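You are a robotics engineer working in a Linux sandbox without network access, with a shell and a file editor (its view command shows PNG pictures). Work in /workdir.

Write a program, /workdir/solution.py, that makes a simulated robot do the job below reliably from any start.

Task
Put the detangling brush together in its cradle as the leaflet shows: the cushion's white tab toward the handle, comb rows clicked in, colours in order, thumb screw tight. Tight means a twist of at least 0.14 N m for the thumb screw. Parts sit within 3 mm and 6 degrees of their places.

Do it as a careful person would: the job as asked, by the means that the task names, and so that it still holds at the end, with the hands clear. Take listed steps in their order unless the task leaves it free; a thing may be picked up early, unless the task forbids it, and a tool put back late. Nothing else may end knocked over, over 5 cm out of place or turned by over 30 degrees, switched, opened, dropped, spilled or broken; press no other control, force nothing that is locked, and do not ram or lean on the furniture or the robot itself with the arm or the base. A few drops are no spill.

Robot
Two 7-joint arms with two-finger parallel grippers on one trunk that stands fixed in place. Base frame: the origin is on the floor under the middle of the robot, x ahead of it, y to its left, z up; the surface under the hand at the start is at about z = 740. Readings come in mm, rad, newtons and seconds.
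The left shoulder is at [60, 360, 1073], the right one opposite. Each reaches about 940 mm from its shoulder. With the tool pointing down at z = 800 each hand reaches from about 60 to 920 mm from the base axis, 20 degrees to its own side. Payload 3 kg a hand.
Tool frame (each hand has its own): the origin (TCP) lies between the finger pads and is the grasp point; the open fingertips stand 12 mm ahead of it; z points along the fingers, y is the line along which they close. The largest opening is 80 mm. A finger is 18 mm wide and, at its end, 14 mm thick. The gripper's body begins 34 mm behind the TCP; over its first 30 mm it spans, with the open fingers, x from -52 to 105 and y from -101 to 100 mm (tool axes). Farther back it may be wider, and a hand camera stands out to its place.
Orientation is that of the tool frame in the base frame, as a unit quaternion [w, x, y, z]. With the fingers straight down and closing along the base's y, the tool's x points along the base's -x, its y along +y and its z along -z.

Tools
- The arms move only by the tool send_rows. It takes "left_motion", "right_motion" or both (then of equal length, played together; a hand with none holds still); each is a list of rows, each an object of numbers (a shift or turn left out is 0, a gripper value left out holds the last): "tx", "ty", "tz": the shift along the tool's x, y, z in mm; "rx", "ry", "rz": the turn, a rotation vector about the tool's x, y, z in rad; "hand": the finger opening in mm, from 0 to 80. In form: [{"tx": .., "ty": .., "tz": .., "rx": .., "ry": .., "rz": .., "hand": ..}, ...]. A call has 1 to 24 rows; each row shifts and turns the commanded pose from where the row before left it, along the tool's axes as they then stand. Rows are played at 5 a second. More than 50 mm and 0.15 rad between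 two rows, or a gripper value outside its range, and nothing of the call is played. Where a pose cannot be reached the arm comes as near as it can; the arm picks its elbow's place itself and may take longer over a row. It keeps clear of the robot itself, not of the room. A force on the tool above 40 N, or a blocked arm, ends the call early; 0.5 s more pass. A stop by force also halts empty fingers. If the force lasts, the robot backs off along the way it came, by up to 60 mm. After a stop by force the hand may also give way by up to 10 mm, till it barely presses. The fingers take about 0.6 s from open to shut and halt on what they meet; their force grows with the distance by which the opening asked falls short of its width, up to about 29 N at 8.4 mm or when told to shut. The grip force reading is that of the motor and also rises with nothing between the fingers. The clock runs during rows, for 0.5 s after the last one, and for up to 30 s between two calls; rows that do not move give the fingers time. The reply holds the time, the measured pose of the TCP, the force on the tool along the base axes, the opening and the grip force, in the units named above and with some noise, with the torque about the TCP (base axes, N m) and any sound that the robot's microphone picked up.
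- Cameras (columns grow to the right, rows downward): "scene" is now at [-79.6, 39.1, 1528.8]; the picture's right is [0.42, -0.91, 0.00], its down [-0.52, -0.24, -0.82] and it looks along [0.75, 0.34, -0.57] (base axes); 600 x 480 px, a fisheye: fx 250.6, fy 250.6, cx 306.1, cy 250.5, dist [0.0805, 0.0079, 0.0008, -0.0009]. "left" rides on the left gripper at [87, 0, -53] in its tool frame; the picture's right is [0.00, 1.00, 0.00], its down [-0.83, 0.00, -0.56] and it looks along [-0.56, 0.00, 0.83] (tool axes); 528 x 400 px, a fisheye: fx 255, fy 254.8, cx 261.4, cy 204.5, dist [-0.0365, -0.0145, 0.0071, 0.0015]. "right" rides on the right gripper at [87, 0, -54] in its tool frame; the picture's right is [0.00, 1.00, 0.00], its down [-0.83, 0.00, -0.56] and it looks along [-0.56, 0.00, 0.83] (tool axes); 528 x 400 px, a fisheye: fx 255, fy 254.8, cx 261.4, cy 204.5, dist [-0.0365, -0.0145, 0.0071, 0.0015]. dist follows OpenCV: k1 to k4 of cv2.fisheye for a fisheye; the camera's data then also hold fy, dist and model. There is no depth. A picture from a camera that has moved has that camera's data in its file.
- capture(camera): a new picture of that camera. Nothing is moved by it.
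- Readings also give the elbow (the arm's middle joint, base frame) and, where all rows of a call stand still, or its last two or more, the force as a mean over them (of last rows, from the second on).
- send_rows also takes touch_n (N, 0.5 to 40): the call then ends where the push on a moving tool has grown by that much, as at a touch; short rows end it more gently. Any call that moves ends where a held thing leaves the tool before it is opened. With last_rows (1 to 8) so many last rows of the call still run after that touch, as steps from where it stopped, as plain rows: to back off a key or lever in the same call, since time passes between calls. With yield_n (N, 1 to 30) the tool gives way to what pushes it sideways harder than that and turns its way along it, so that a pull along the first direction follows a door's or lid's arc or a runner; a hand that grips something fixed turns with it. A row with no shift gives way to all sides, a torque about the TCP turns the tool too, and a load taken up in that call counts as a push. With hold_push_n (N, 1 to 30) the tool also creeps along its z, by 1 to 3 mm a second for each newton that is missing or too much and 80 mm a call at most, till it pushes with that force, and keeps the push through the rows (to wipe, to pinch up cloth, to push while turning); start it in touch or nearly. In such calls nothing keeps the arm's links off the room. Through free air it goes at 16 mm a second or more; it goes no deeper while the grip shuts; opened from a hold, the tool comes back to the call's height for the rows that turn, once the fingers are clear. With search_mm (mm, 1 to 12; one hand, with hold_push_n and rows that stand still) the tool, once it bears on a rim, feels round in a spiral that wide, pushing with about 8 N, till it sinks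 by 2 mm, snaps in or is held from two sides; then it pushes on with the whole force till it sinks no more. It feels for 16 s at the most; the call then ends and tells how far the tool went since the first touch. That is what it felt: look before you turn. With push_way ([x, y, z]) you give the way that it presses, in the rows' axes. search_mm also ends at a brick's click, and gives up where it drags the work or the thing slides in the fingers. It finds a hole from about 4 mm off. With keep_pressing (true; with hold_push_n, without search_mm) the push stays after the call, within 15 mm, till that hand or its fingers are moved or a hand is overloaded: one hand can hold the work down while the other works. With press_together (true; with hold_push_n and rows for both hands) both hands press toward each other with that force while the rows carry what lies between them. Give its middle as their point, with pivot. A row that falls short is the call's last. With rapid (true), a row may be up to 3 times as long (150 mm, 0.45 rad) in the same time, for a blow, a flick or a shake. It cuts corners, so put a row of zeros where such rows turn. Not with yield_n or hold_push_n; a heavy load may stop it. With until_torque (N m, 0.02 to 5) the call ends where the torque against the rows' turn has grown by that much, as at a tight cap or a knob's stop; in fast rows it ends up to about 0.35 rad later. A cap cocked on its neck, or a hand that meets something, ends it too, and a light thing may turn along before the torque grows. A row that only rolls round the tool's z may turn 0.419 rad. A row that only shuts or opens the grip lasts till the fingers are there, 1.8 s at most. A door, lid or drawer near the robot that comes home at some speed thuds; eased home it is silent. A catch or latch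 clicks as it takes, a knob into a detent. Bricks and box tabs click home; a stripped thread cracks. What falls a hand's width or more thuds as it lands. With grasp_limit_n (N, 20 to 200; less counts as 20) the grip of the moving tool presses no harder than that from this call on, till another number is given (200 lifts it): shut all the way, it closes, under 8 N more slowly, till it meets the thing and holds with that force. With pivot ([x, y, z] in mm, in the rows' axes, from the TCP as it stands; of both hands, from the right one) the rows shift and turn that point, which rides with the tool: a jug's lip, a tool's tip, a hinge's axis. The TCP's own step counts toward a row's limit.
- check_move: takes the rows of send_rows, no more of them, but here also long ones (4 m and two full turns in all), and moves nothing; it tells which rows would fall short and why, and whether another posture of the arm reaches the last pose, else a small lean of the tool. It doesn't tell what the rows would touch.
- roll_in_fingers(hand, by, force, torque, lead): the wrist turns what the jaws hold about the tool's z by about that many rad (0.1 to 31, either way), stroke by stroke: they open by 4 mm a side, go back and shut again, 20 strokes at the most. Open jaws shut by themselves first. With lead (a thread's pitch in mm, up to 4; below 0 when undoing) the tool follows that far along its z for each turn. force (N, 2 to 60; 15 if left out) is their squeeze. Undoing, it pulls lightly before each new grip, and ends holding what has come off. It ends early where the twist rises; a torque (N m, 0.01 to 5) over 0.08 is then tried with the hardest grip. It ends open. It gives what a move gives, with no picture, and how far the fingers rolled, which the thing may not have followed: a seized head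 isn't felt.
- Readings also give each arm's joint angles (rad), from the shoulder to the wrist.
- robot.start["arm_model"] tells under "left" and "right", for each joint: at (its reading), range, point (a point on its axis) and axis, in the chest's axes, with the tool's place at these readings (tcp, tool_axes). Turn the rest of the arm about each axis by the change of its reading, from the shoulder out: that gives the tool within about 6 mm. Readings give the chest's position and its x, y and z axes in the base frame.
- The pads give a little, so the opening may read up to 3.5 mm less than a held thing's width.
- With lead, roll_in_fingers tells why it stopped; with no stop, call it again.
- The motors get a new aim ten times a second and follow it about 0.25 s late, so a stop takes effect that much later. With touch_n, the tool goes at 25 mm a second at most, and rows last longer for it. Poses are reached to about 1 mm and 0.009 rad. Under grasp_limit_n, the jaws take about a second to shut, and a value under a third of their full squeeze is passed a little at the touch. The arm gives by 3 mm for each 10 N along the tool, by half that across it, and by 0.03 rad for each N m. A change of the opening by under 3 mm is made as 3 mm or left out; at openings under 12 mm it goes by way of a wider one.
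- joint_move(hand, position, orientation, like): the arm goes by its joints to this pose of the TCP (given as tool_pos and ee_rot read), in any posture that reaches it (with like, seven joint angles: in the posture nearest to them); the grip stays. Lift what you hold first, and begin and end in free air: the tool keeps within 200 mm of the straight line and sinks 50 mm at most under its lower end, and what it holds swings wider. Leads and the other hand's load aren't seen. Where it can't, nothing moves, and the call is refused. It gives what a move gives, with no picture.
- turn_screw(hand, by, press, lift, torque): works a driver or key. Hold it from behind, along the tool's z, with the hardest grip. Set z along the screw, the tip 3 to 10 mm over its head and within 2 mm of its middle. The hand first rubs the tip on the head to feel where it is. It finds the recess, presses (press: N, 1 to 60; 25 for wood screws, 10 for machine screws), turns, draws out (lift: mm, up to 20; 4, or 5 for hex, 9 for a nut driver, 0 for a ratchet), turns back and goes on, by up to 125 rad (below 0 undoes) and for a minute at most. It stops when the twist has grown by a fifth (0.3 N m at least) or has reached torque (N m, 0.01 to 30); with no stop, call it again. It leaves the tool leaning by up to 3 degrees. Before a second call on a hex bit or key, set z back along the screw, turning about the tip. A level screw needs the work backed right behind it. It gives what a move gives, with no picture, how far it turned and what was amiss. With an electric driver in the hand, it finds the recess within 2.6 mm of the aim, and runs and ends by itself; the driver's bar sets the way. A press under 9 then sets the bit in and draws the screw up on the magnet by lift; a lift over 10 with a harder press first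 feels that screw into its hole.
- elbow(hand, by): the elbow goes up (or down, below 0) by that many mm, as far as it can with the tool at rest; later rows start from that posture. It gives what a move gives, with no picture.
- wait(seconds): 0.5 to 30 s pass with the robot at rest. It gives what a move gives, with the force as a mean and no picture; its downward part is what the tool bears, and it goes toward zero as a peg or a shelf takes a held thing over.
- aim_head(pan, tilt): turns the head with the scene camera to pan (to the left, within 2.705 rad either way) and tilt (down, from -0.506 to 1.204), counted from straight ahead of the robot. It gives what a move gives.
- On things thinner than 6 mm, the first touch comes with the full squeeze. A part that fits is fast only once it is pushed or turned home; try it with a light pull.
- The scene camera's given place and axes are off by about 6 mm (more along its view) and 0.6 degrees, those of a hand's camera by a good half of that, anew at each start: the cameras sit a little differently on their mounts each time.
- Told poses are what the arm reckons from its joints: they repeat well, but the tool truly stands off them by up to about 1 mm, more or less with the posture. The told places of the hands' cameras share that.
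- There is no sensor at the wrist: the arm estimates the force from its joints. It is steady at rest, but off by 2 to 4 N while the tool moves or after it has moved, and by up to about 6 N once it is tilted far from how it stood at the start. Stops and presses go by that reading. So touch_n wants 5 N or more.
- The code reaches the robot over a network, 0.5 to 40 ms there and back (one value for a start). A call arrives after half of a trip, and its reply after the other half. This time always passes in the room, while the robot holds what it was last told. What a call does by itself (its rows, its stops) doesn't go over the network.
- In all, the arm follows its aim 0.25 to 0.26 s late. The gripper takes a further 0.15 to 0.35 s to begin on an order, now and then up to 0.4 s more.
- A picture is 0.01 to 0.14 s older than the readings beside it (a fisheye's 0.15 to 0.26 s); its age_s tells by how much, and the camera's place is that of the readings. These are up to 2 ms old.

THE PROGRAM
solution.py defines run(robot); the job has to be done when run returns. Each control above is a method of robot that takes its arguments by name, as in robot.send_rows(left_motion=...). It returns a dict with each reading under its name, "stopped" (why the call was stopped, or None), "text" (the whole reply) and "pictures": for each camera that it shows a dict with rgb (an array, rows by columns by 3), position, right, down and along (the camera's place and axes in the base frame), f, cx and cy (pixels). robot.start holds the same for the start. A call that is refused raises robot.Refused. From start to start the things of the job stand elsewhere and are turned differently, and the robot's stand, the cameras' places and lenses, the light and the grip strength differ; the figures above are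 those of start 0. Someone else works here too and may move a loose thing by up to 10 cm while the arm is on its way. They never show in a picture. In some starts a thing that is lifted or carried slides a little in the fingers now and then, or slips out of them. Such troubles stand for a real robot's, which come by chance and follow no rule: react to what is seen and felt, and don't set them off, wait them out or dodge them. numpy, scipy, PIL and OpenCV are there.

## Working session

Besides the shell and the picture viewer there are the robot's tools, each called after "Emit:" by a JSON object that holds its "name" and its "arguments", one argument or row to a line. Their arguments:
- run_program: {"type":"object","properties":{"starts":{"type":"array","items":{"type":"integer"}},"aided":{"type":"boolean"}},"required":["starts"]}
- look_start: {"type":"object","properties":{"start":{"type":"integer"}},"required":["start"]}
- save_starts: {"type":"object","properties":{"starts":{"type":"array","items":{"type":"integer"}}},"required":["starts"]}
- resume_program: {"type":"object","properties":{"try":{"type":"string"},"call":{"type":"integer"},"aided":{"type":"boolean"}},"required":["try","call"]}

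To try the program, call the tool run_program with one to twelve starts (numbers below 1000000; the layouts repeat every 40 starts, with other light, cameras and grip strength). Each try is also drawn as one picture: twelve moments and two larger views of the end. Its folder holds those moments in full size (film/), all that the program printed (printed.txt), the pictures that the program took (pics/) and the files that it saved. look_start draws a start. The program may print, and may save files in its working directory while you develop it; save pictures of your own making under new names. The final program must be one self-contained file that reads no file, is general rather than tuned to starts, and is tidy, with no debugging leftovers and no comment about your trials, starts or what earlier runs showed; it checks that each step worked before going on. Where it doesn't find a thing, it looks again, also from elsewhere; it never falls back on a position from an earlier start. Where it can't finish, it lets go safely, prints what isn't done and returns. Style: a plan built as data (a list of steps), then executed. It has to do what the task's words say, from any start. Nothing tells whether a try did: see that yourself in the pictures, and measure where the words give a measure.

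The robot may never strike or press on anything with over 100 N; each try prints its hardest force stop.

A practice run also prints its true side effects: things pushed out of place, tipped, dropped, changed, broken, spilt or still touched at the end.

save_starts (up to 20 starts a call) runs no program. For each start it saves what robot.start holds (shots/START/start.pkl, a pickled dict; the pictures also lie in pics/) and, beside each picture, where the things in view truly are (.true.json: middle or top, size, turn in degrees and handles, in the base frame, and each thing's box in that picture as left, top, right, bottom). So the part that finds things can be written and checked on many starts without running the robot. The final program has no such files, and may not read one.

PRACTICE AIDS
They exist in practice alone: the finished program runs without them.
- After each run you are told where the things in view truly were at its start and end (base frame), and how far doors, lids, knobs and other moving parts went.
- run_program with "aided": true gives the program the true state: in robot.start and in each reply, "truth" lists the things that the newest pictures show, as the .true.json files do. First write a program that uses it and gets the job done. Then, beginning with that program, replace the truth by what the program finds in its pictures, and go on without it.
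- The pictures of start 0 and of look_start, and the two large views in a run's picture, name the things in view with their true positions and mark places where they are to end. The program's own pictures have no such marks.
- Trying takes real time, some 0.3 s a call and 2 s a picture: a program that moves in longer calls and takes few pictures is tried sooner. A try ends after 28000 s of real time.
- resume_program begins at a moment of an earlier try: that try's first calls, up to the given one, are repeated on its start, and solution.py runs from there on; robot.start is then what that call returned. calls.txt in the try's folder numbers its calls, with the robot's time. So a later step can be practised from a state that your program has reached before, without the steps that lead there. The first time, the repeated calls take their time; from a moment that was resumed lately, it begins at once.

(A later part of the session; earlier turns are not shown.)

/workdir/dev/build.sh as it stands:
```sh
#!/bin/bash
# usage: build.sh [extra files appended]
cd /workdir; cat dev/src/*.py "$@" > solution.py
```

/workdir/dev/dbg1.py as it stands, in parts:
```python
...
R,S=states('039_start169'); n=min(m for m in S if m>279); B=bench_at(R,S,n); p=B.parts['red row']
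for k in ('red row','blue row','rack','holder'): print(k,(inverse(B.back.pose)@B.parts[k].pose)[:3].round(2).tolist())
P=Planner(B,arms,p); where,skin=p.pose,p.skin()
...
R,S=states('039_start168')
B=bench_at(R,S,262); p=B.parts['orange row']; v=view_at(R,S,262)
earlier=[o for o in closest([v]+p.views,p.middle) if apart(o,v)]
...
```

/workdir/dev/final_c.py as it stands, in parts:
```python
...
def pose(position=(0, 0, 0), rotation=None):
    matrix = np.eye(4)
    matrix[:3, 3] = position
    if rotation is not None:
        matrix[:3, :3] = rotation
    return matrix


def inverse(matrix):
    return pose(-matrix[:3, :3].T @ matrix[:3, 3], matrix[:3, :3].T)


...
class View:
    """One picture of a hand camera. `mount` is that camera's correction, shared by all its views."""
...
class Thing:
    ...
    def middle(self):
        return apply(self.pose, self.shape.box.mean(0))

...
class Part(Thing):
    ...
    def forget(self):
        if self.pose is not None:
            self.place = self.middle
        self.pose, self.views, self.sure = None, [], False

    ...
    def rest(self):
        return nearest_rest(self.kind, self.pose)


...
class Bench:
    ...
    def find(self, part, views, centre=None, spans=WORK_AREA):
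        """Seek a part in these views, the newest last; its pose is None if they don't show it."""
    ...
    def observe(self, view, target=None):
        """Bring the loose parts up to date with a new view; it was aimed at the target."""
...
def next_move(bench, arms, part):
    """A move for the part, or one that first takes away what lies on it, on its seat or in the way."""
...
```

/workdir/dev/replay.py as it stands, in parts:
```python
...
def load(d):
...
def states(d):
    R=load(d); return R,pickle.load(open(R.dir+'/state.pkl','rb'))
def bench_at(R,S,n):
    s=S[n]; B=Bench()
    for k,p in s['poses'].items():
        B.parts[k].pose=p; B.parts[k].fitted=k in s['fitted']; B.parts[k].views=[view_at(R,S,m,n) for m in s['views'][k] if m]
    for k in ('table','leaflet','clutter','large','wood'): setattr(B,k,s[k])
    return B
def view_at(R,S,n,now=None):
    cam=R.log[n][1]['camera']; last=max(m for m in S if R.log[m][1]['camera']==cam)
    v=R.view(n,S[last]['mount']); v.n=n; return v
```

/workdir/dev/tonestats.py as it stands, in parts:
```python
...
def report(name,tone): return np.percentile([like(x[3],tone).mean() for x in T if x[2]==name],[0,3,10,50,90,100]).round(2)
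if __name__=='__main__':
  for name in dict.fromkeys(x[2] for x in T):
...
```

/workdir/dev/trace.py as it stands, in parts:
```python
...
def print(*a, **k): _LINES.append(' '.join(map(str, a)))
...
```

View /workdir/pics/m.png

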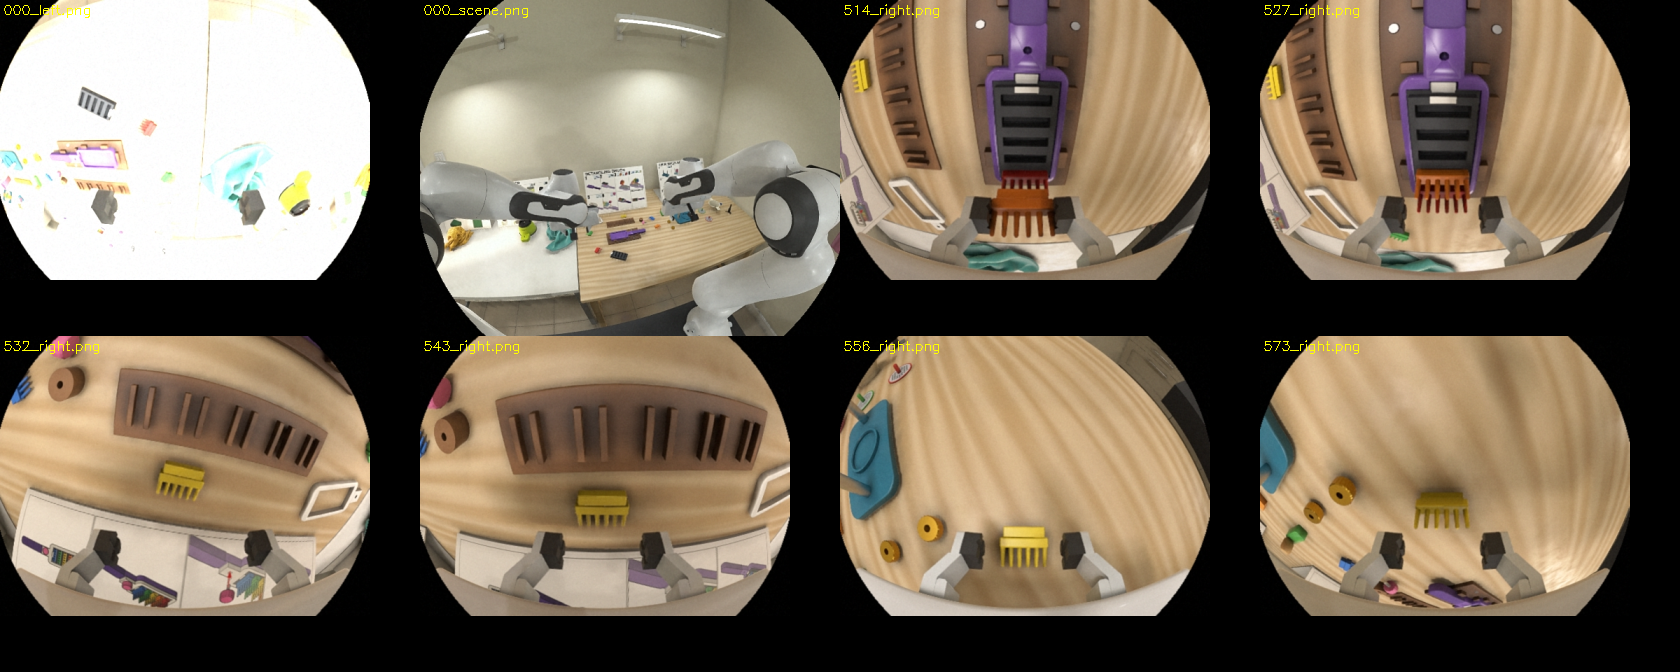

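```bash
cd /workdir; dev/build.sh dev/trace.py
```

```text
(no output)
```

Emit:
{"name": "run_program", "arguments": {
  "starts": [183,193],
  "aided": true
}}

```text
start 183: the program ran to its end; ended at 1365 s after 692 calls; force stops 0; side effects: none; picture: runs/043_start183/film.png
truly, at the start (base frame, mm): brush cushion middle [513.0, 195.0, 746.0], turned -40.0 degrees; brush frame middle [673.0, 176.0, 744.0], turned 12.0 degrees; red comb row middle [658.0, -222.0, 744.0], turned -4.0 degrees; orange comb row middle [747.0, 81.0, 747.0], turned 0.0 degrees; yellow comb row middle [776.0, 163.0, 744.0], turned 103.0 degrees; green comb row middle [446.0, -46.0, 744.0], turned 23.0 degrees; blue comb row middle [679.0, 17.0, 745.0], turned 177.0 degrees; thumb screw middle [788.0, 0.0, 751.0], turned -6.0 degrees; thumb nut middle [626.0, -322.0, 747.0], turned -90.0 degrees; thumb nut middle [566.0, -322.0, 747.0], turned -90.0 degrees; crank middle [723.0, -314.0, 759.0], turned -5.0 degrees; brush back middle [591.0, -38.0, 755.0], turned -90.0 degrees; hair towel middle [702.0, 389.0, 761.0], its own corners [[778.0, 465.0, 743.0], [710.0, 408.0, 743.0], [563.0, 443.0, 778.0], [666.0, 266.0, 746.0]], 28% lying open; mill stand middle [631.0, -452.0, 810.0], turned -90.0 degrees; bridge bar middle [746.0, -452.0, 745.0], turned -87.0 degrees; leaflet middle [918.0, 19.0, 873.0], turned -89.0 degrees
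truly, at the end (base frame, mm): brush cushion middle [591.0, 15.0, 763.0], turned -90.0 degrees; brush frame middle [591.0, 4.0, 766.0], turned -90.0 degrees; red comb row middle [591.0, 49.0, 777.0], turned -89.0 degrees; orange comb row middle [591.0, 33.0, 777.0], turned -90.0 degrees; yellow comb row middle [591.0, 17.0, 777.0], turned -90.0 degrees; green comb row middle [591.0, 1.0, 777.0], turned -90.0 degrees; blue comb row middle [591.0, -15.0, 777.0], turned 90.0 degrees; thumb screw middle [591.0, -46.0, 769.0], turned -104.0 degrees; thumb nut middle [566.0, -322.0, 747.0], turned -90.0 degrees; coarse sieve middle [566.0, -602.0, 753.0], turned -90.0 degrees; mill stand middle [631.0, -452.0, 810.0], turned -90.0 degrees; thumb nut middle [626.0, -322.0, 747.0], turned -90.0 degrees
TIGHT 3 troubles

start 193: the program ran to its end; ended at 943 s after 599 calls; force stops 0; side effects: none; picture: runs/043_start193/film.png
truly, at the start (base frame, mm): brush cushion middle [509.0, -102.0, 746.0], turned 59.0 degrees; brush frame middle [803.0, 11.0, 744.0], turned 105.0 degrees; red comb row middle [567.0, 1.0, 744.0], turned 57.0 degrees; orange comb row middle [657.0, -385.0, 744.0], turned 19.0 degrees; yellow comb row middle [819.0, -199.0, 744.0], turned 178.0 degrees; green comb row middle [712.0, 40.0, 744.0], turned -122.0 degrees; blue comb row middle [740.0, -373.0, 744.0], turned -64.0 degrees; thumb screw middle [712.0, -313.0, 751.0], turned -108.0 degrees; thumb nut middle [616.0, -472.0, 747.0], turned -90.0 degrees; thumb nut middle [676.0, -472.0, 747.0], turned -90.0 degrees; brush back middle [641.0, -188.0, 755.0], turned -90.0 degrees; mill stand middle [681.0, -602.0, 810.0], turned -90.0 degrees; hair towel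 middle [752.0, 239.0, 761.0], its own corners [[828.0, 315.0, 743.0], [760.0, 258.0, 743.0], [613.0, 293.0, 778.0], [716.0, 117.0, 746.0]], 28% lying open; crank middle [773.0, -463.0, 759.0], turned -5.0 degrees
truly, at the end (base frame, mm): brush cushion middle [642.0, -133.0, 763.0], turned -90.0 degrees; brush frame middle [803.0, 11.0, 744.0], turned 105.0 degrees; red comb row middle [642.0, -99.0, 777.0], turned -90.0 degrees; orange comb row middle [642.0, -115.0, 777.0], turned -90.0 degrees; yellow comb row middle [642.0, -131.0, 777.0], turned -90.0 degrees; green comb row middle [712.0, 40.0, 744.0], turned -122.0 degrees; blue comb row middle [740.0, -373.0, 744.0], turned -64.0 degrees; thumb screw middle [712.0, -313.0, 751.0], turned -108.0 degrees; thumb nut middle [616.0, -472.0, 747.0], turned -90.0 degrees; thumb nut middle [676.0, -472.0, 747.0], turned -90.0 degrees
FAILED 14 troubles
```

```bash
cd /workdir; head -14 runs/043_start193/trace.txt | cut -c1-190; tail -22 runs/043_start193/trace.txt | cut -c1-260; echo; grep -v '^[# ]' runs/043_start183/trace.txt | cut -c1-150; ls runs/042_start183/pics | grep png | tail -32 | tr '\n' ' '; cat dev/lean2.py; cat dev/replay.py
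```

```text
   #61 calibrate -> 0.81
      #64 send_rows {'touch_n': 6.0} [642.1, -131.9, 769.5] F [-0.5, 0.3, 2.2] op 0.0 ['stopped in row 14 (right hand): TOUCH']
   #65 calibrate -> 0.36
   #65 calibrate -> 0.81
find the parts: the close views of the brush do not agree
#65 t76 lay_back op 0.0 held False
   #127 calibrate -> 0.81
      #130 send_rows {'touch_n': 6.0} [642.5, -131.8, 769.3] F [0.2, 0.1, 2.7] op 0.0 ['stopped in row 15 (right hand): TOUCH']
   #131 calibrate -> 0.37
   #131 calibrate -> 0.82
find the parts: the close views of the brush do not agree
#131 t158 lay_back op 0.0 held False
   #193 calibrate -> 0.82
      #196 send_rows {'touch_n': 6.0} [642.8, -132.4, 769.3] F [-0.6, -0.2, 1.8] op 0.0 ['stopped in row 15 (right hand): TOUCH']
#566 t870 approach shift right w36.5 m5.0 lean 0 green row [ 765.  -457.4  744.4] r0/0 ov 0.74 sup 0.23 nv3 err [  53.  -497.4    0.4] ttilt 90
      #568 send_rows {'touch_n': 8.0} [764.9, -461.2, 790.4] F [-0.6, 0.8, 0.6] op 46.9 ['stopped in row 18 (right hand): TOUCH']
click the green comb row in: the right arm was stopped: stopped in row 18 (right hand): the force on the tool changed by as much as was asked; the commanded pose now lies on the row's line, as far along as the tool got
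#568 t878 lay_back op 46.9 held False
#573 t884 approach shift right w36.5 m5.0 lean 0 green row [ 765.  -457.4  744.4] r0/0 ov 0.74 sup 0.23 nv3 err [  53.  -497.4    0.4] ttilt 90
      #575 send_rows {'touch_n': 8.0} [765.5, -461.5, 790.3] F [-0.3, 1.6, 1.5] op 46.9 ['stopped in row 18 (right hand): TOUCH']
click the green comb row in: the right arm was stopped: stopped in row 18 (right hand): the force on the tool changed by as much as was asked; the commanded pose now lies on the row's line, as far along as the tool got
#575 t892 lay_back op 46.9 held False
#580 t900 approach shift right w36.5 m5.0 lean 0 green row [ 765.  -457.4  744.4] r0/0 ov 0.74 sup 0.23 nv3 err [  53.  -497.4    0.4] ttilt 90
      #582 send_rows {'touch_n': 8.0} [764.9, -459.7, 790.6] F [0.5, 1.3, 1.1] op 46.9 ['stopped in row 18 (right hand): TOUCH']
click the green comb row in: the right arm was stopped: stopped in row 18 (right hand): the force on the tool changed by as much as was asked; the commanded pose now lies on the row's line, as far along as the tool got
#582 t908 lay_back op 46.9 held False
#587 t916 approach shift right w36.5 m5.0 lean 0 green row [ 765.  -457.4  744.4] r0/0 ov 0.74 sup 0.23 nv3 err [  53.  -497.4    0.4] ttilt 90
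      #589 send_rows {'touch_n': 8.0} [764.8, -461.1, 790.5] F [0.2, 0.3, -0.8] op 46.9 ['stopped in row 18 (right hand): TOUCH']
click the green comb row in: the right arm was stopped: stopped in row 18 (right hand): the force on the tool changed by as much as was asked; the commanded pose now lies on the row's line, as far along as the tool got
#589 t923 lay_back op 46.9 held False
#593 t929 approach shift right w36.5 m5.0 lean 0 green row [ 765.  -457.4  744.4] r0/0 ov 0.74 sup 0.23 nv3 err [  53.  -497.4    0.4] ttilt 90
      #595 send_rows {'touch_n': 8.0} [764.8, -461.8, 790.3] F [-0.6, 1.1, 0.8] op 46.9 ['stopped in row 18 (right hand): TOUCH']
click the green comb row in: the right arm was stopped: stopped in row 18 (right hand): the force on the tool changed by as much as was asked; the commanded pose now lies on the row's line, as far along as the tool got
#595 t936 lay_back op 46.9 held False
Not done: click the green comb row in; click the blue comb row in; lay the frame on; set the thumb screw in its hole; tighten the thumb screw; keep the comb rows clicked in; look the brush over; take the hands away
END calls 599 t 943 cpu 144

click the blue comb row in: the right arm was stopped: stopped in row 14 (right hand): the held thing left the tool; the commanded pose is now the mea
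lay the frame on: the frame has slid in the fingers
lay the held part down: the left arm was stopped: stopped in row 5 (left hand): the held thing left the tool; the commanded pose is now the measured o
The brush is together and its screw is tight.
END calls 692 t 1365 cpu 152
340_right.png 361_left.png 365_left.png 373_right.png 377_right.png 380_right.png 383_right.png 387_right.png 397_left.png 401_left.png 408_right.png 412_right.png 416_right.png 419_right.png 427_left.png 431_left.png 439_right.png 443_right.png 446_right.png 449_right.png 458_left.png 462_left.png 469_right.png 473_right.png 476_right.png 479_right.png 488_left.png 492_left.png 499_right.png 503_right.png 506_right.png 510_right.png from replay import *
class FA(Arm):
    def __init__(s,name):
        s.name=name; s.side=1 if name=='left' else -1; s.shoulder=np.array([60,360*s.side,1073.])
arms=[FA('right'),FA('left')]
for a in sys.argv[1:]:
    d,n0,*k=a.split(":"); R,S=states(d); n=min(m for m in S if m>=int(n0)); B=bench_at(R,S,n); p=B.parts[(k or ["cushion"])[0].replace("_"," ")]
    print(d,n,(inverse(B.back.pose)@p.pose)[:3].round(2))
    m=next_move(B,arms,p); print(m and (m.purpose,m.part.name,m.width,m.margin,m.goal[:3,3].round(1),round(nearest_rest(m.part.kind,m.goal).degrees)))
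"""replay a logged run offline: R=load(dir); views by call number"""
import sys; sys.path.insert(0,'/workdir/dev')
from lib import *
np.set_printoptions(suppress=True,linewidth=200)
def load(d):
    d=d if '/' in d else glob.glob(f'/workdir/runs/{d}')[0]
    L=pickle.load(open(d+'/log.pkl','rb'))
    files=dict(zip([i for i,l in enumerate(L) if l[0]=='capture'],sorted((f for f in glob.glob(d+'/pics/*.png') if '/000_' not in f),key=lambda f:int(os.path.basename(f).split('_')[0]))))
    class Robot:
        replay=1
        class Refused(Exception): pass
        class Over(BaseException): pass
        def __init__(s): s.n=0; s.log=L; s.dir=d; s.start=s.full(0); s.stop=10**9
        def full(s,n):
            r=dict(L[n][2]); r['pictures']={k:dict(v,rgb=cv2.imread(files[n] if n else f'{d}/pics/000_{k}.png')[...,::-1].copy()) for k,v in r['pictures'].items()}; return r
        def view(s,n,mount=None):
            r=s.full(n); cam=L[n][1]['camera']; r={**next(l[2] for l in L[n::-1] if cam+'_ee_rot' in l[2]),**r}; return View(r['pictures'][cam],tool_of(r,cam),r[cam+'_opening'],np.zeros(6) if mount is None else mount)
        def __getattr__(s,name):
            def call(**a):
                s.n+=1
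                if s.n>=min(len(L),s.stop+1) or L[s.n][0]!=name: raise s.Over(f'at {s.n}: {name}')
                return s.full(s.n)
            return call
    return Robot()
def upto(d,n):
    """the Job as it stood when call n had been answered and the next call was asked for"""
    R=load(d); R.stop=n; J=Job(R)
    try:
        for words,action,*a in PLAN:
            for _ in range(ATTEMPTS):
                try: action(J,*a); break
                except Stopped as e: print('  ',R.n,words,e); J.recover()
    except R.Over as e: print('replay ended',e)
    return J,R
def mounts_of(d):
    """quick: calibrate only"""
    import types
    R=load(d); J=Job(R); J.bench.take_stock=lambda v:None; J.survey(); return J,R
def states(d):
    R=load(d); return R,pickle.load(open(R.dir+'/state.pkl','rb'))
def bench_at(R,S,n):
    s=S[n]; B=Bench()
    for k,p in s['poses'].items():
        B.parts[k].pose=p; B.parts[k].fitted=k in s['fitted']; B.parts[k].views=[view_at(R,S,m,n) for m in s['views'][k] if m]
    for k in ('table','leaflet','clutter','large','wood'): setattr(B,k,s[k])
    return B
def view_at(R,S,n,now=None):
    cam=R.log[n][1]['camera']; last=max(m for m in S if R.log[m][1]['camera']==cam)
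    v=R.view(n,S[last]['mount']); v.n=n; return v
```

```bash
cd /workdir; P=runs/042_start183/pics; ls $P | grep png | sed -n 55,76p | tr '\n' ' '; ./py - <<'E'
import cv2,numpy as np,glob
P='/workdir/runs/042_start183/pics/'
fs=sorted(glob.glob(P+'*.png'))
names=[f for f in fs if 296<int(f.split('/')[-1][:3])<345]+[P+'380_right.png',P+'383_right.png']
ims=[]
for f in names[-12:]:
    i=cv2.imread(f)[60:360,90:440].copy(); cv2.putText(i,f.split('/')[-1],(3,14),0,0.5,(0,255,255),1); ims.append(i)
while len(ims)%4: ims.append(ims[0]*0)
cv2.imwrite('/workdir/pics/m.png',np.vstack([np.hstack(ims[k:k+4]) for k in range(0,len(ims),4)]))
E
```

```text
340_right.png 361_left.png 365_left.png 373_right.png 377_right.png 380_right.png 383_right.png 387_right.png 397_left.png 401_left.png 408_right.png 412_right.png 416_right.png 419_right.png 427_left.png 431_left.png 439_right.png 443_right.png 446_right.png 449_right.png 458_left.png 462_left.png 
```

View /workdir/pics/m.png

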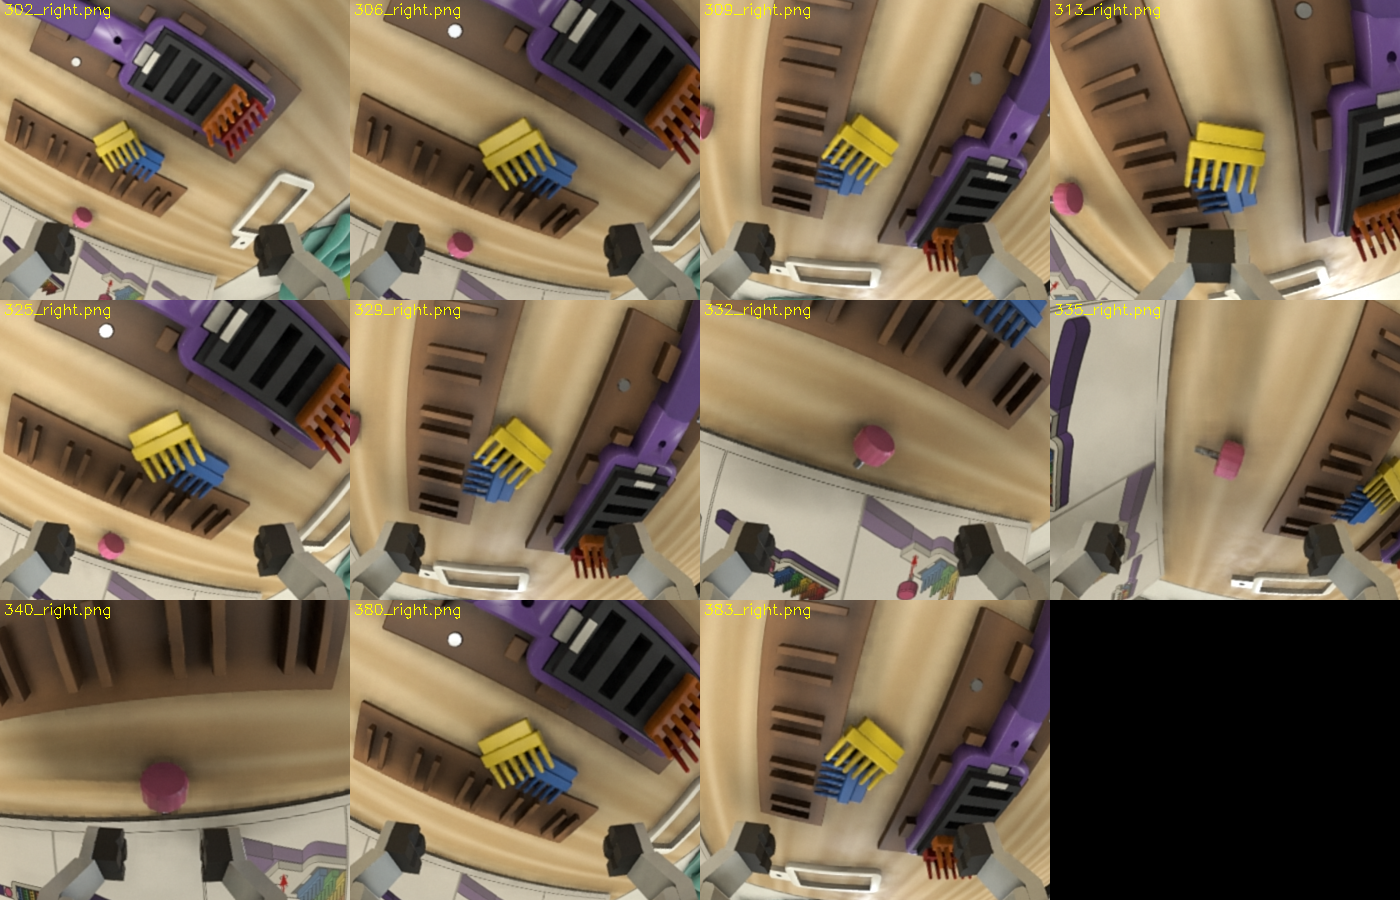

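```bash
cd /workdir; cat dev/lib.py | head -50; cat dev/show.py; cat > dev/case183.py <<'E'
from replay import *
import json
R,S=states('043_start183'); n0=max(m for m in S if S[m]['fitted']==['cushion','red row','orange row'] and not S[m]['held'] and S[m]['poses']['yellow row'] is not None and m<300)
def bench():
    return bench_at(R,S,n0)
ref={c:view_at(R,S,max(m for m in S if R.log[m][1]['camera']==c)) for c in('left','right')}
def pic(name,opening=80):
    cam=name.split('_')[1]; P='/workdir/runs/042_start183/pics/'+name
    d=json.load(open(P+'.json')); d['rgb']=cv2.imread(P+'.png')[...,::-1].copy()
    v=View(d,np.eye(4),opening,ref[cam].mount); tool=v.told@inverse(ref[cam].told)@ref[cam].tool
    return View(d,tool,opening,ref[cam].mount)
class FA(Arm):
    def __init__(s,name):
        s.name=name; s.side=1 if name=='left' else -1; s.shoulder=np.array([60,360*s.side,1073.])
arms=[FA('right'),FA('left')]
if __name__=='__main__':
    B=bench(); y=B.parts['yellow row']; b=B.parts['blue row']
    def rep(t): print(t,*[f'{p.name} {p.middle.round(1)} r{p.rest.number}/{p.rest.degrees:.0f} x-axis {p.pose[:3,2].round(2)}' for p in (y,b) if p.pose is not None])
    rep('before'); y.forget(); v=pic('302_right'); B.observe(v); B.find(y,[v],np.array([668,-8,740.]),(170,170)); rep('seek')
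    for pair in (('306_right','309_right'),('325_right','329_right'),('380_right','383_right')):
        for n in pair: B.observe(pic(n),y); rep(n)
        m=next_move(B,arms,y); print(m and (m.purpose,m.part.name,m.width,m.margin,m.goal[:3,3].round(1)))
        pickle.dump({k:p.pose for k,p in B.parts.items()},open(f'/tmp/c183_{pair[0]}.pkl','wb'))
E
./py dev/case183.py
```

```text
"""dev helpers: loads the source parts into one namespace"""
import glob,pickle,json,sys,os
import numpy as np, cv2
ROOT=os.path.dirname(os.path.abspath(__file__))
for f in sorted(glob.glob(ROOT+'/src/*.py')):
    exec(compile(open(f).read(),f,'exec'),globals())
def tool_of(read,h):
    q=read[h+'_ee_rot']; return pose(read[h+'_tool_pos'],Rotation.from_quat([q[1],q[2],q[3],q[0]]).as_matrix())
def view_of(e,mount):
    return View(e['pic'],tool_of(e['read'],e['cam']),e['read'][e['cam']+'_opening'],mount)
def overlay(view,things,others=(),sc=4,pad=15,crop=None,size=None,found=False):
    pts=[]
    for t in things:
        P,N,F,W=match_edges(view,t,[o for o in (*things,*others) if o is not t],1.5)
        if len(P): pts.append(np.column_stack([view.project(apply(t.pose,P)),F,W]))
    pts=np.vstack(pts) if pts else np.array([[264,200,264,200,0.]])
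    if crop is None:
        lo=np.maximum(pts[:,:2].min(0)-pad,0).astype(int); hi=np.minimum(pts[:,:2].max(0)+pad,[527,399]).astype(int)
    else: lo,hi=np.array(crop[:2]),np.array(crop[2:])
    if size: sc=min(size[0]/(hi-lo)[0],size[1]/(hi-lo)[1])
    im=np.clip(view.rgb[lo[1]:hi[1],lo[0]:hi[0],::-1],0,255).astype(np.uint8)
    im=cv2.resize(im,None,fx=sc,fy=sc,interpolation=cv2.INTER_CUBIC)
    for u,v,fu,fv,w in pts:
        ok=w>0.08 and np.hypot(u-fu,v-fv)<1
        cv2.circle(im,(int(((u-lo[0]+.5)*sc-.5)*8),int(((v-lo[1]+.5)*sc-.5)*8)),10,(0,255,0) if ok else (255,255,0) if w<=0.08 else (0,0,255),-1,cv2.LINE_AA,3)
    if size:
        o=np.zeros((size[1],size[0],3),np.uint8); im=im[:size[1],:size[0]]; o[:im.shape[0],:im.shape[1]]=im; im=o
    return im
def sheet(ims,cols,path='pics/m.png',labels=None):
    ims=[i.copy() for i in ims]
    if labels:
        for i,l in zip(ims,labels): cv2.putText(i,str(l),(3,14),0,0.45,(0,0,0),3); cv2.putText(i,str(l),(3,14),0,0.45,(255,255,255),1)
    while len(ims)%cols: ims.append(ims[0]*0)
    cv2.imwrite(path,np.vstack([np.hstack(ims[i:i+cols]) for i in range(0,len(ims),cols)]))
from replay import *
ims=[];labs=[]
for a in sys.argv[1:]:
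    d,n0,name=a.split(':'); name=name.replace('_',' '); R,S=states(d); ks=sorted(S); n=max(m for m in S if m<=int(n0)); nx=ks[min(ks.index(n)+1,len(ks)-1)]
    B=bench_at(R,S,nx); v=view_at(R,S,n); p=B.parts[name]
    ims.append(overlay(v,[p] if p.pose is not None else [],B.things(p),pad=70,size=(480,380))); labs.append(a)
sheet(ims,min(len(ims),3),labels=labs)
before yellow row [ 400.5 -191.   756.4] r1/0 x-axis [0. 0. 1.] blue row [678.2  17.6 744.8] r0/7 x-axis [ 0.99 -0.05  0.12]
seek yellow row [670.8  -5.2 750.6] r0/20 x-axis [0.43 0.84 0.33] blue row [678.2  17.6 744.8] r0/7 x-axis [ 0.99 -0.05  0.12]
306_right yellow row [669.3  -5.3 752.5] r0/21 x-axis [0.41 0.84 0.35] blue row [678.2  17.6 744.8] r0/7 x-axis [ 0.99 -0.05  0.12]
309_right yellow row [670.5  -4.9 750.5] r0/21 x-axis [0.41 0.84 0.36] blue row [678.2  17.6 744.8] r0/7 x-axis [ 0.99 -0.05  0.12]
('drag', 'yellow row', 0, 5.0, array([664.2, -73.6, 744.6]))
325_right yellow row [667.8  -7.7 748.2] r0/20 x-axis [0.47 0.81 0.34] blue row [678.2  17.6 744.8] r0/7 x-axis [ 0.99 -0.05  0.12]
329_right yellow row [667.2  -7.9 749.1] r0/20 x-axis [0.47 0.81 0.35] blue row [678.2  17.6 744.8] r0/7 x-axis [ 0.99 -0.05  0.12]
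('shift', 'yellow row', 36.5, 1.5, array([ 400.5, -207.2,  744.2]))
380_right yellow row [667.3  -7.9 749.3] r0/20 x-axis [0.48 0.81 0.33] blue row [678.2  17.6 744.8] r0/7 x-axis [ 0.99 -0.05  0.12]
383_right yellow row [667.2  -8.  749.4] r0/19 x-axis [0.48 0.81 0.33] blue row [678.2  17.6 744.8] r0/7 x-axis [ 0.99 -0.05  0.12]
('shift', 'yellow row', 36.5, 1.5, array([ 400.5, -207.2,  744.2]))
```

```bash
cd /workdir; cat > dev/confstats.py <<'E'
import glob,re,numpy as np
rows=[]
for f in sorted(glob.glob('/workdir/runs/0[234]*/trace.txt')):
    if int(f.split('/')[-2][:3])<25: continue
    for l in open(f):
        m=re.search(r'#(\d+) inspect -> (.+?) \[(.+?)\] r(\d)/(\d+) ov (\S+) sup (\S+) nv(\d) err \[(.+?)\]',l)
        if m: rows.append((f.split('/')[-2],m[1],m[2],int(m[5]),float(m[6]),float(m[7]),np.abs(np.array(m[9].split(),float)).max()))
print(len(rows))
for kind in('row','cushion','frame','screw'):
    g=[r for r in rows if kind in r[2] and r[6]<4]
    print(kind,len(g),'ov',np.percentile([r[4] for r in g],[0,1,5,50]).round(2),'sup',np.percentile([r[5] for r in g],[0,1,5,50]).round(2),'sum',np.percentile([r[4]+r[5] for r in g],[0,1,5,50]).round(2))
    print('   low:',[(r[0][:3]+r[0][9:],r[1],r[3],r[4],r[5]) for r in sorted(g,key=lambda r:r[5])[:7]])
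print('false:',[(r[0][:3]+r[0][9:],r[2],r[4],r[5],int(r[6])) for r in rows if r[6]>25])
E
./py dev/confstats.py; grep -n 'green' runs/043_start193/trace.txt | head -8 | cut -c1-200
```

```text
1276
row 719 ov [0.56 0.67 0.8  0.92] sup [0.42 0.49 0.63 0.79] sum [1.16 1.35 1.46 1.71]
   low: [('02553', '375', 0, 0.85, 0.42), ('02550', '412', 0, 0.8, 0.45), ('02661', '257', 0, 0.92, 0.45), ('02670', '266', 0, 0.92, 0.45), ('03677', '333', 0, 0.87, 0.45), ('02669', '257', 0, 0.92, 0.48), ('036144', '223', 0, 0.94, 0.48)]
cushion 210 ov [0.71 0.75 0.84 0.92] sup [0.39 0.65 0.77 0.87] sum [1.24 1.52 1.63 1.78]
   low: [('037149', '106', 40, 0.85, 0.39), ('035136', '101', 7, 0.86, 0.56), ('038156', '183', 0, 0.94, 0.64), ('036143', '74', 0, 0.94, 0.73), ('035136', '234', 5, 0.86, 0.74), ('02781', '71', 0, 0.91, 0.75), ('031117', '77', 0, 0.94, 0.76)]
frame 154 ov [0.5  0.52 0.63 0.77] sup [0.58 0.63 0.68 0.76] sum [1.25 1.29 1.35 1.51]
   low: [('035116', '479', 0, 0.84, 0.58), ('031117', '435', 0, 0.76, 0.62), ('031116', '451', 0, 0.84, 0.64), ('037146', '615', 1, 0.75, 0.64), ('02787', '478', 0, 0.73, 0.66), ('037153', '615', 3, 0.78, 0.67), ('02649', '497', 0, 0.76, 0.68)]
screw 173 ov [0.43 0.48 0.55 0.81] sup [0.35 0.37 0.45 0.67] sum [0.81 0.92 1.04 1.5 ]
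   low: [('02649', '533', 0, 0.61, 0.35), ('02660', '474', 0, 0.55, 0.35), ('02789', '560', 7, 0.43, 0.38), ('02553', '559', 0, 0.61, 0.4), ('02668', '492', 5, 0.56, 0.41), ('02662', '489', 0, 0.59, 0.43), ('02780', '493', 5, 0.69, 0.43)]
false: [('039162', 'green row', 0.74, 0.21, 434), ('039162', 'green row', 0.72, 0.23, 434), ('039162', 'green row', 0.76, 0.21, 434), ('039162', 'green row', 0.81, 0.24, 435), ('039162', 'green row', 0.8, 0.19, 432), ('039162', 'green row', 0.85, 0.3, 435), ('043193', 'green row', 0.78, 0.39, 508)]
22:     green row [ 767.2 -460.7  744.4] r0/0 ov 0.65 sup 0.30 nv3 err [  55.2 -500.7    0.4] ttilt 90
99:   #541 inspect -> green row [ 761.1 -468.   758.7] r2/0 ov 0.78 sup 0.39 nv3 err [  49.1 -508.    14.7] ttilt 90
100:#541 t806 approach shift right w32.5 m5.0 lean 0 green row [ 761.1 -468.   758.7] r2/0 ov 0.78 sup 0.39 nv3 err [  49.1 -508.    14.7] ttilt 90
101:   #545 approach -> REPLAN green row [ 765.  -457.4  744.4] r0/0 ov 0.74 sup 0.23 nv3 err [  53.  -497.4    0.4] ttilt 90
102:#545 t819 approach shift right w36.5 m5.0 lean 0 green row [ 765.  -457.4  744.4] r0/0 ov 0.74 sup 0.23 nv3 err [  53.  -497.4    0.4] ttilt 90
104:click the green comb row in: the right arm was stopped: stopped in row 18 (right hand): the force on the tool changed by as much as was asked; the commanded pose now lies on the row's line, as far
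106:#552 t839 approach shift right w36.5 m5.0 lean 0 green row [ 765.  -457.4  744.4] r0/0 ov 0.74 sup 0.23 nv3 err [  53.  -497.4    0.4] ttilt 90
108:click the green comb row in: the right arm was stopped: stopped in row 18 (right hand): the force on the tool changed by as much as was asked; the commanded pose now lies on the row's line, as far
```

```bash
cd /workdir; ./py - <<'E'
import glob,re,numpy as np
cal=[];gaps=[]
for f in sorted(glob.glob('/workdir/runs/0[234]*/trace.txt')):
    if int(f.split('/')[-2][:3])<25: continue
    t=open(f).read()
    cal+=[(float(x),f.split('/')[-2]) for x in re.findall(r'calibrate -> (\S+)',t)]
    g=[float(x) for x in re.findall(r'screw_gap -> (\S+)',t)]
    if g: gaps.append(g)
print(sorted(set(cal))[:14]); print(np.percentile([c[0] for c in cal],[1,5,50]))
print('first',np.percentile([g[0] for g in gaps],[0,10,50,90,100]),'last',np.percentile([g[-1] for g in gaps],[0,10,50,90,100]),len(gaps))
E
grep -h -B3 'fell short' runs/0[34]*/trace.txt | cut -c1-170 | head -24; tail -42 runs/042_start188/calls.txt | head -0; grep -n roll_in runs/042_start188/calls.txt | tail -8 | tr '\n' ';'; cat dev/ed.py
```

```text
[(0.36, '043_start193'), (0.37, '043_start193'), (0.49, '027_start85'), (0.57, '043_start193'), (0.78, '025_start50'), (0.78, '027_start72'), (0.78, '029_start92'), (0.78, '037_start151'), (0.79, '025_start50'), (0.79, '026_start60'), (0.79, '027_start71'), (0.79, '027_start81'), (0.79, '029_start88'), (0.79, '031_start114')]
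[0.7443 0.79   0.84  ]
first [3.4 3.9 5.2 5.5 6.8] last [-2.2 -1.1  0.4  0.8  2. ] 101
      #214 send_rows {'touch_n': 6.0} [400.9, -71.9, 758.3] F [1.1, -1.2, -0.6] op 36.1 ['stopped in row 13 (right hand): TOUCH']
#216 t406 approach fit right w36.5 m5.0 lean 0 orange row [400.5 -60.8 757. ] r1/0  err [-0.5  1.2 -0. ] ttilt 0
   #228 pick -> op 35.9
click the orange comb row in: the hand fell short of its pose
--
   #318 pick -> op 36.1
#325 t584 approach fit right w36.5 m5.0 lean 0 yellow row [400.9 -60.7 757. ] r1/0  err [-0.1  1.3 -0. ] ttilt 0
   #337 pick -> op 35.9
click the yellow comb row in: the hand fell short of its pose
--
   #178 pick -> op 36.1
#185 t337 approach fit right w36.5 m5.0 lean 0 red row [400.5 -62.1 756.1] r1/0  err [-0.5  0.9 -0.9] ttilt 0
   #196 pick -> op 35.9
click the red comb row in: the hand fell short of its pose
--
   #282 pick -> op 36.1
#289 t510 approach fit right w36.5 m5.0 lean 0 orange row [400.  -61.9 756.1] r1/0  err [-1.   1.1 -0.9] ttilt 0
   #299 pick -> op 36.1
click the orange comb row in: the hand fell short of its pose
--
      #217 send_rows {'touch_n': 6.0} [401.4, -72.7, 758.6] F [0.9, -1.2, 2.9] op 36.3 ['stopped in row 13 (right hand): TOUCH']
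#219 t400 approach fit right w36.5 m5.0 lean 0 orange row [401.9 -61.3 756.6] r1/0  err [ 0.9  0.7 -0.4] ttilt 0
   #231 pick -> op 36.3
click the orange comb row in: the hand fell short of its pose
628:628 1236.7 s roll_in_fingers;630:630 1245.0 s roll_in_fingers;632:632 1253.2 s roll_in_fingers;634:634 1261.5 s roll_in_fingers;636:636 1275.4 s roll_in_fingers;638:638 1287.8 s roll_in_fingers;666:666 1343.6 s roll_in_fingers;668:668 1357.2 s roll_in_fingers;P='/workdir/dev/src/'
import glob
def path(k): return glob.glob(P+k+'_*.py')[0] if len(k)==1 else k
def sub(k, old, new):
    p=path(k); s=open(p).read(); assert s.count(old)==1,(p,old,s.count(old)); open(p,'w').write(s.replace(old,new))
def cut(k, a, b, new):
    p=path(k); s=open(p).read(); assert s.count(a)==1,(p,a,s.count(a)); i=s.index(a); j=s.index(b,i) if b else len(s); open(p,'w').write(s[:i]+new+s[j:])
```

```bash
cd /workdir; grep calibrate runs/027_start85/trace.txt; grep -l 'fell short' runs/0[234]*/trace.txt | tr '\n' ' '; echo; cat dev/calls.py | head -20; f=$(grep -l 'fell short' runs/0[34]*/trace.txt | head -1); d=$(basename $(dirname $f)); ./py dev/calls.py $d 227 236 j | cut -c1-330
```

```text
   #61 calibrate -> 0.49
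   #65 calibrate -> 0.82
   #65 calibrate -> 0.82
runs/020_start22/trace.txt runs/020_start7/trace.txt runs/022_start36/trace.txt runs/031_start110/trace.txt runs/037_start148/trace.txt runs/037_start150/trace.txt runs/039_start168/trace.txt 
from replay import *
import sys
R=load(sys.argv[1]); L=R.log
for n in range(int(sys.argv[2]),int(sys.argv[3])+1):
    name,a,r=L[n]
    if name=='capture': print(n,'capture'); continue
    h=a.get('hand') or ('left' if 'left_motion' in a else 'right')
    rows=a.get(h+'_motion',[{}])
    y,l=yaw_and_lean(tool_of(r,h)[:3,:3])
    extra=[l[:170] for l in r['text'].split('\n') if l and not l.startswith(('left_','right_','time_s','chest','head pan','left joints','right joints','stops so'))]
    print(n,h[0],name[:4],len(rows),[round(v,1) for v in list(rows[0].values())[:3]],{k:v for k,v in a.items() if 'motion' not in k and k!='push_way'},r['time_s'],r[h+'_tool_pos'],f'y{y:.0f} l{np.degrees(np.linalg.norm(l)):.0f}',r[h+'_contact_force'],r[h+'_opening'],extra or '', r[h+'_joint angles'] if len(sys.argv)>4 else '')
227 r send 6 [-0.0, -0.0, 1.0] {'touch_n': 6.0} 421.1 [399.1, -64.5, 764.5] y87 l0 [0.8, -1.7, -0.3] 46.9  [0.967, 0.737, -0.358, 1.916, -2.688, -0.565, 1.929]
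228 r send 3 [0.0] {} 423.1 [399.1, -64.5, 764.0] y87 l0 [-0.2, -0.9, 0.7] 35.9  [0.967, 0.737, -0.358, 1.915, -2.686, -0.565, 1.927]
229 r send 4 [-0.0, -0.0, -14.7] {} 424.4 [398.0, -65.6, 791.2] y87 l1 [1.0, -2.1, -1.1] 35.9 ['right hand out of reach, approached as far as the arm can: row 3 (row 3: joint 5, 6, 7 at its end (1 is at the shoulder); short by 16.0 mm and 0.017 rad)'] [0.902, 0.654, -0.255, 1.934, -2.862, -0.572, 2.084]
230 r send 3 [0.0] {} 425.5 [398.1, -65.5, 791.3] y87 l1 [0.9, -2.0, -1.0] 35.9  [0.902, 0.653, -0.255, 1.936, -2.861, -0.572, 2.084]
231 r send 6 [-26.2, -30.9, -5.2] {} 426.2 [404.5, -60.8, 792.3] y87 l1 [-0.1, -1.9, -0.8] 35.9 ['right hand out of reach, approached as far as the arm can: row 1 (row 1: joint 5, 6, 7 at its end (1 is at the shoulder); short by 33.0 mm and 0.017 rad)'] [0.897, 0.661, -0.255, 1.913, -2.855, -0.574, 2.077]
232 r send 3 [0.0] {} 427.3 [404.4, -60.8, 792.3] y87 l1 [-0.1, -2.0, -0.8] 35.9  [0.897, 0.661, -0.255, 1.913, -2.855, -0.576, 2.077]
233 r send 24 [-1.3, -1.5, -0.2] {'touch_n': 8.0} 429.0 [410.8, -56.3, 791.9] y87 l2 [0.0, -1.4, -0.7] 35.9 ['right hand out of reach, approached as far as the arm can: row 6 (row 6: joint 5, 6, 7 at its end (1 is at the shoulder); short by 4.0 mm and 0.017 rad)'] [0.892, 0.672, -0.253, 1.892, -2.848, -0.576, 2.068]
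234 r send 3 [0.0] {} 430.1 [410.7, -56.3, 791.9] y87 l2 [0.0, -1.4, -0.8] 35.9  [0.892, 0.672, -0.253, 1.892, -2.848, -0.576, 2.068]
235 r send 24 [-1.3, -1.5, -0.2] {'touch_n': 8.0} 431.9 [417.2, -51.2, 791.5] y88 l3 [0.5, -0.8, -1.0] 35.9 ['right hand out of reach, approached as far as the arm can: row 6 (row 6: joint 5, 6, 7 at its end (1 is at the shoulder); short by 4.0 mm and 0.017 rad)'] [0.885, 0.682, -0.25, 1.868, -2.843, -0.576, 2.056]
236 r send 3 [0.0] {} 433.0 [417.2, -51.1, 791.7] y88 l3 [0.5, -0.8, -1.0] 35.9  [0.885, 0.682, -0.25, 1.868, -2.843, -0.578, 2.056]
```

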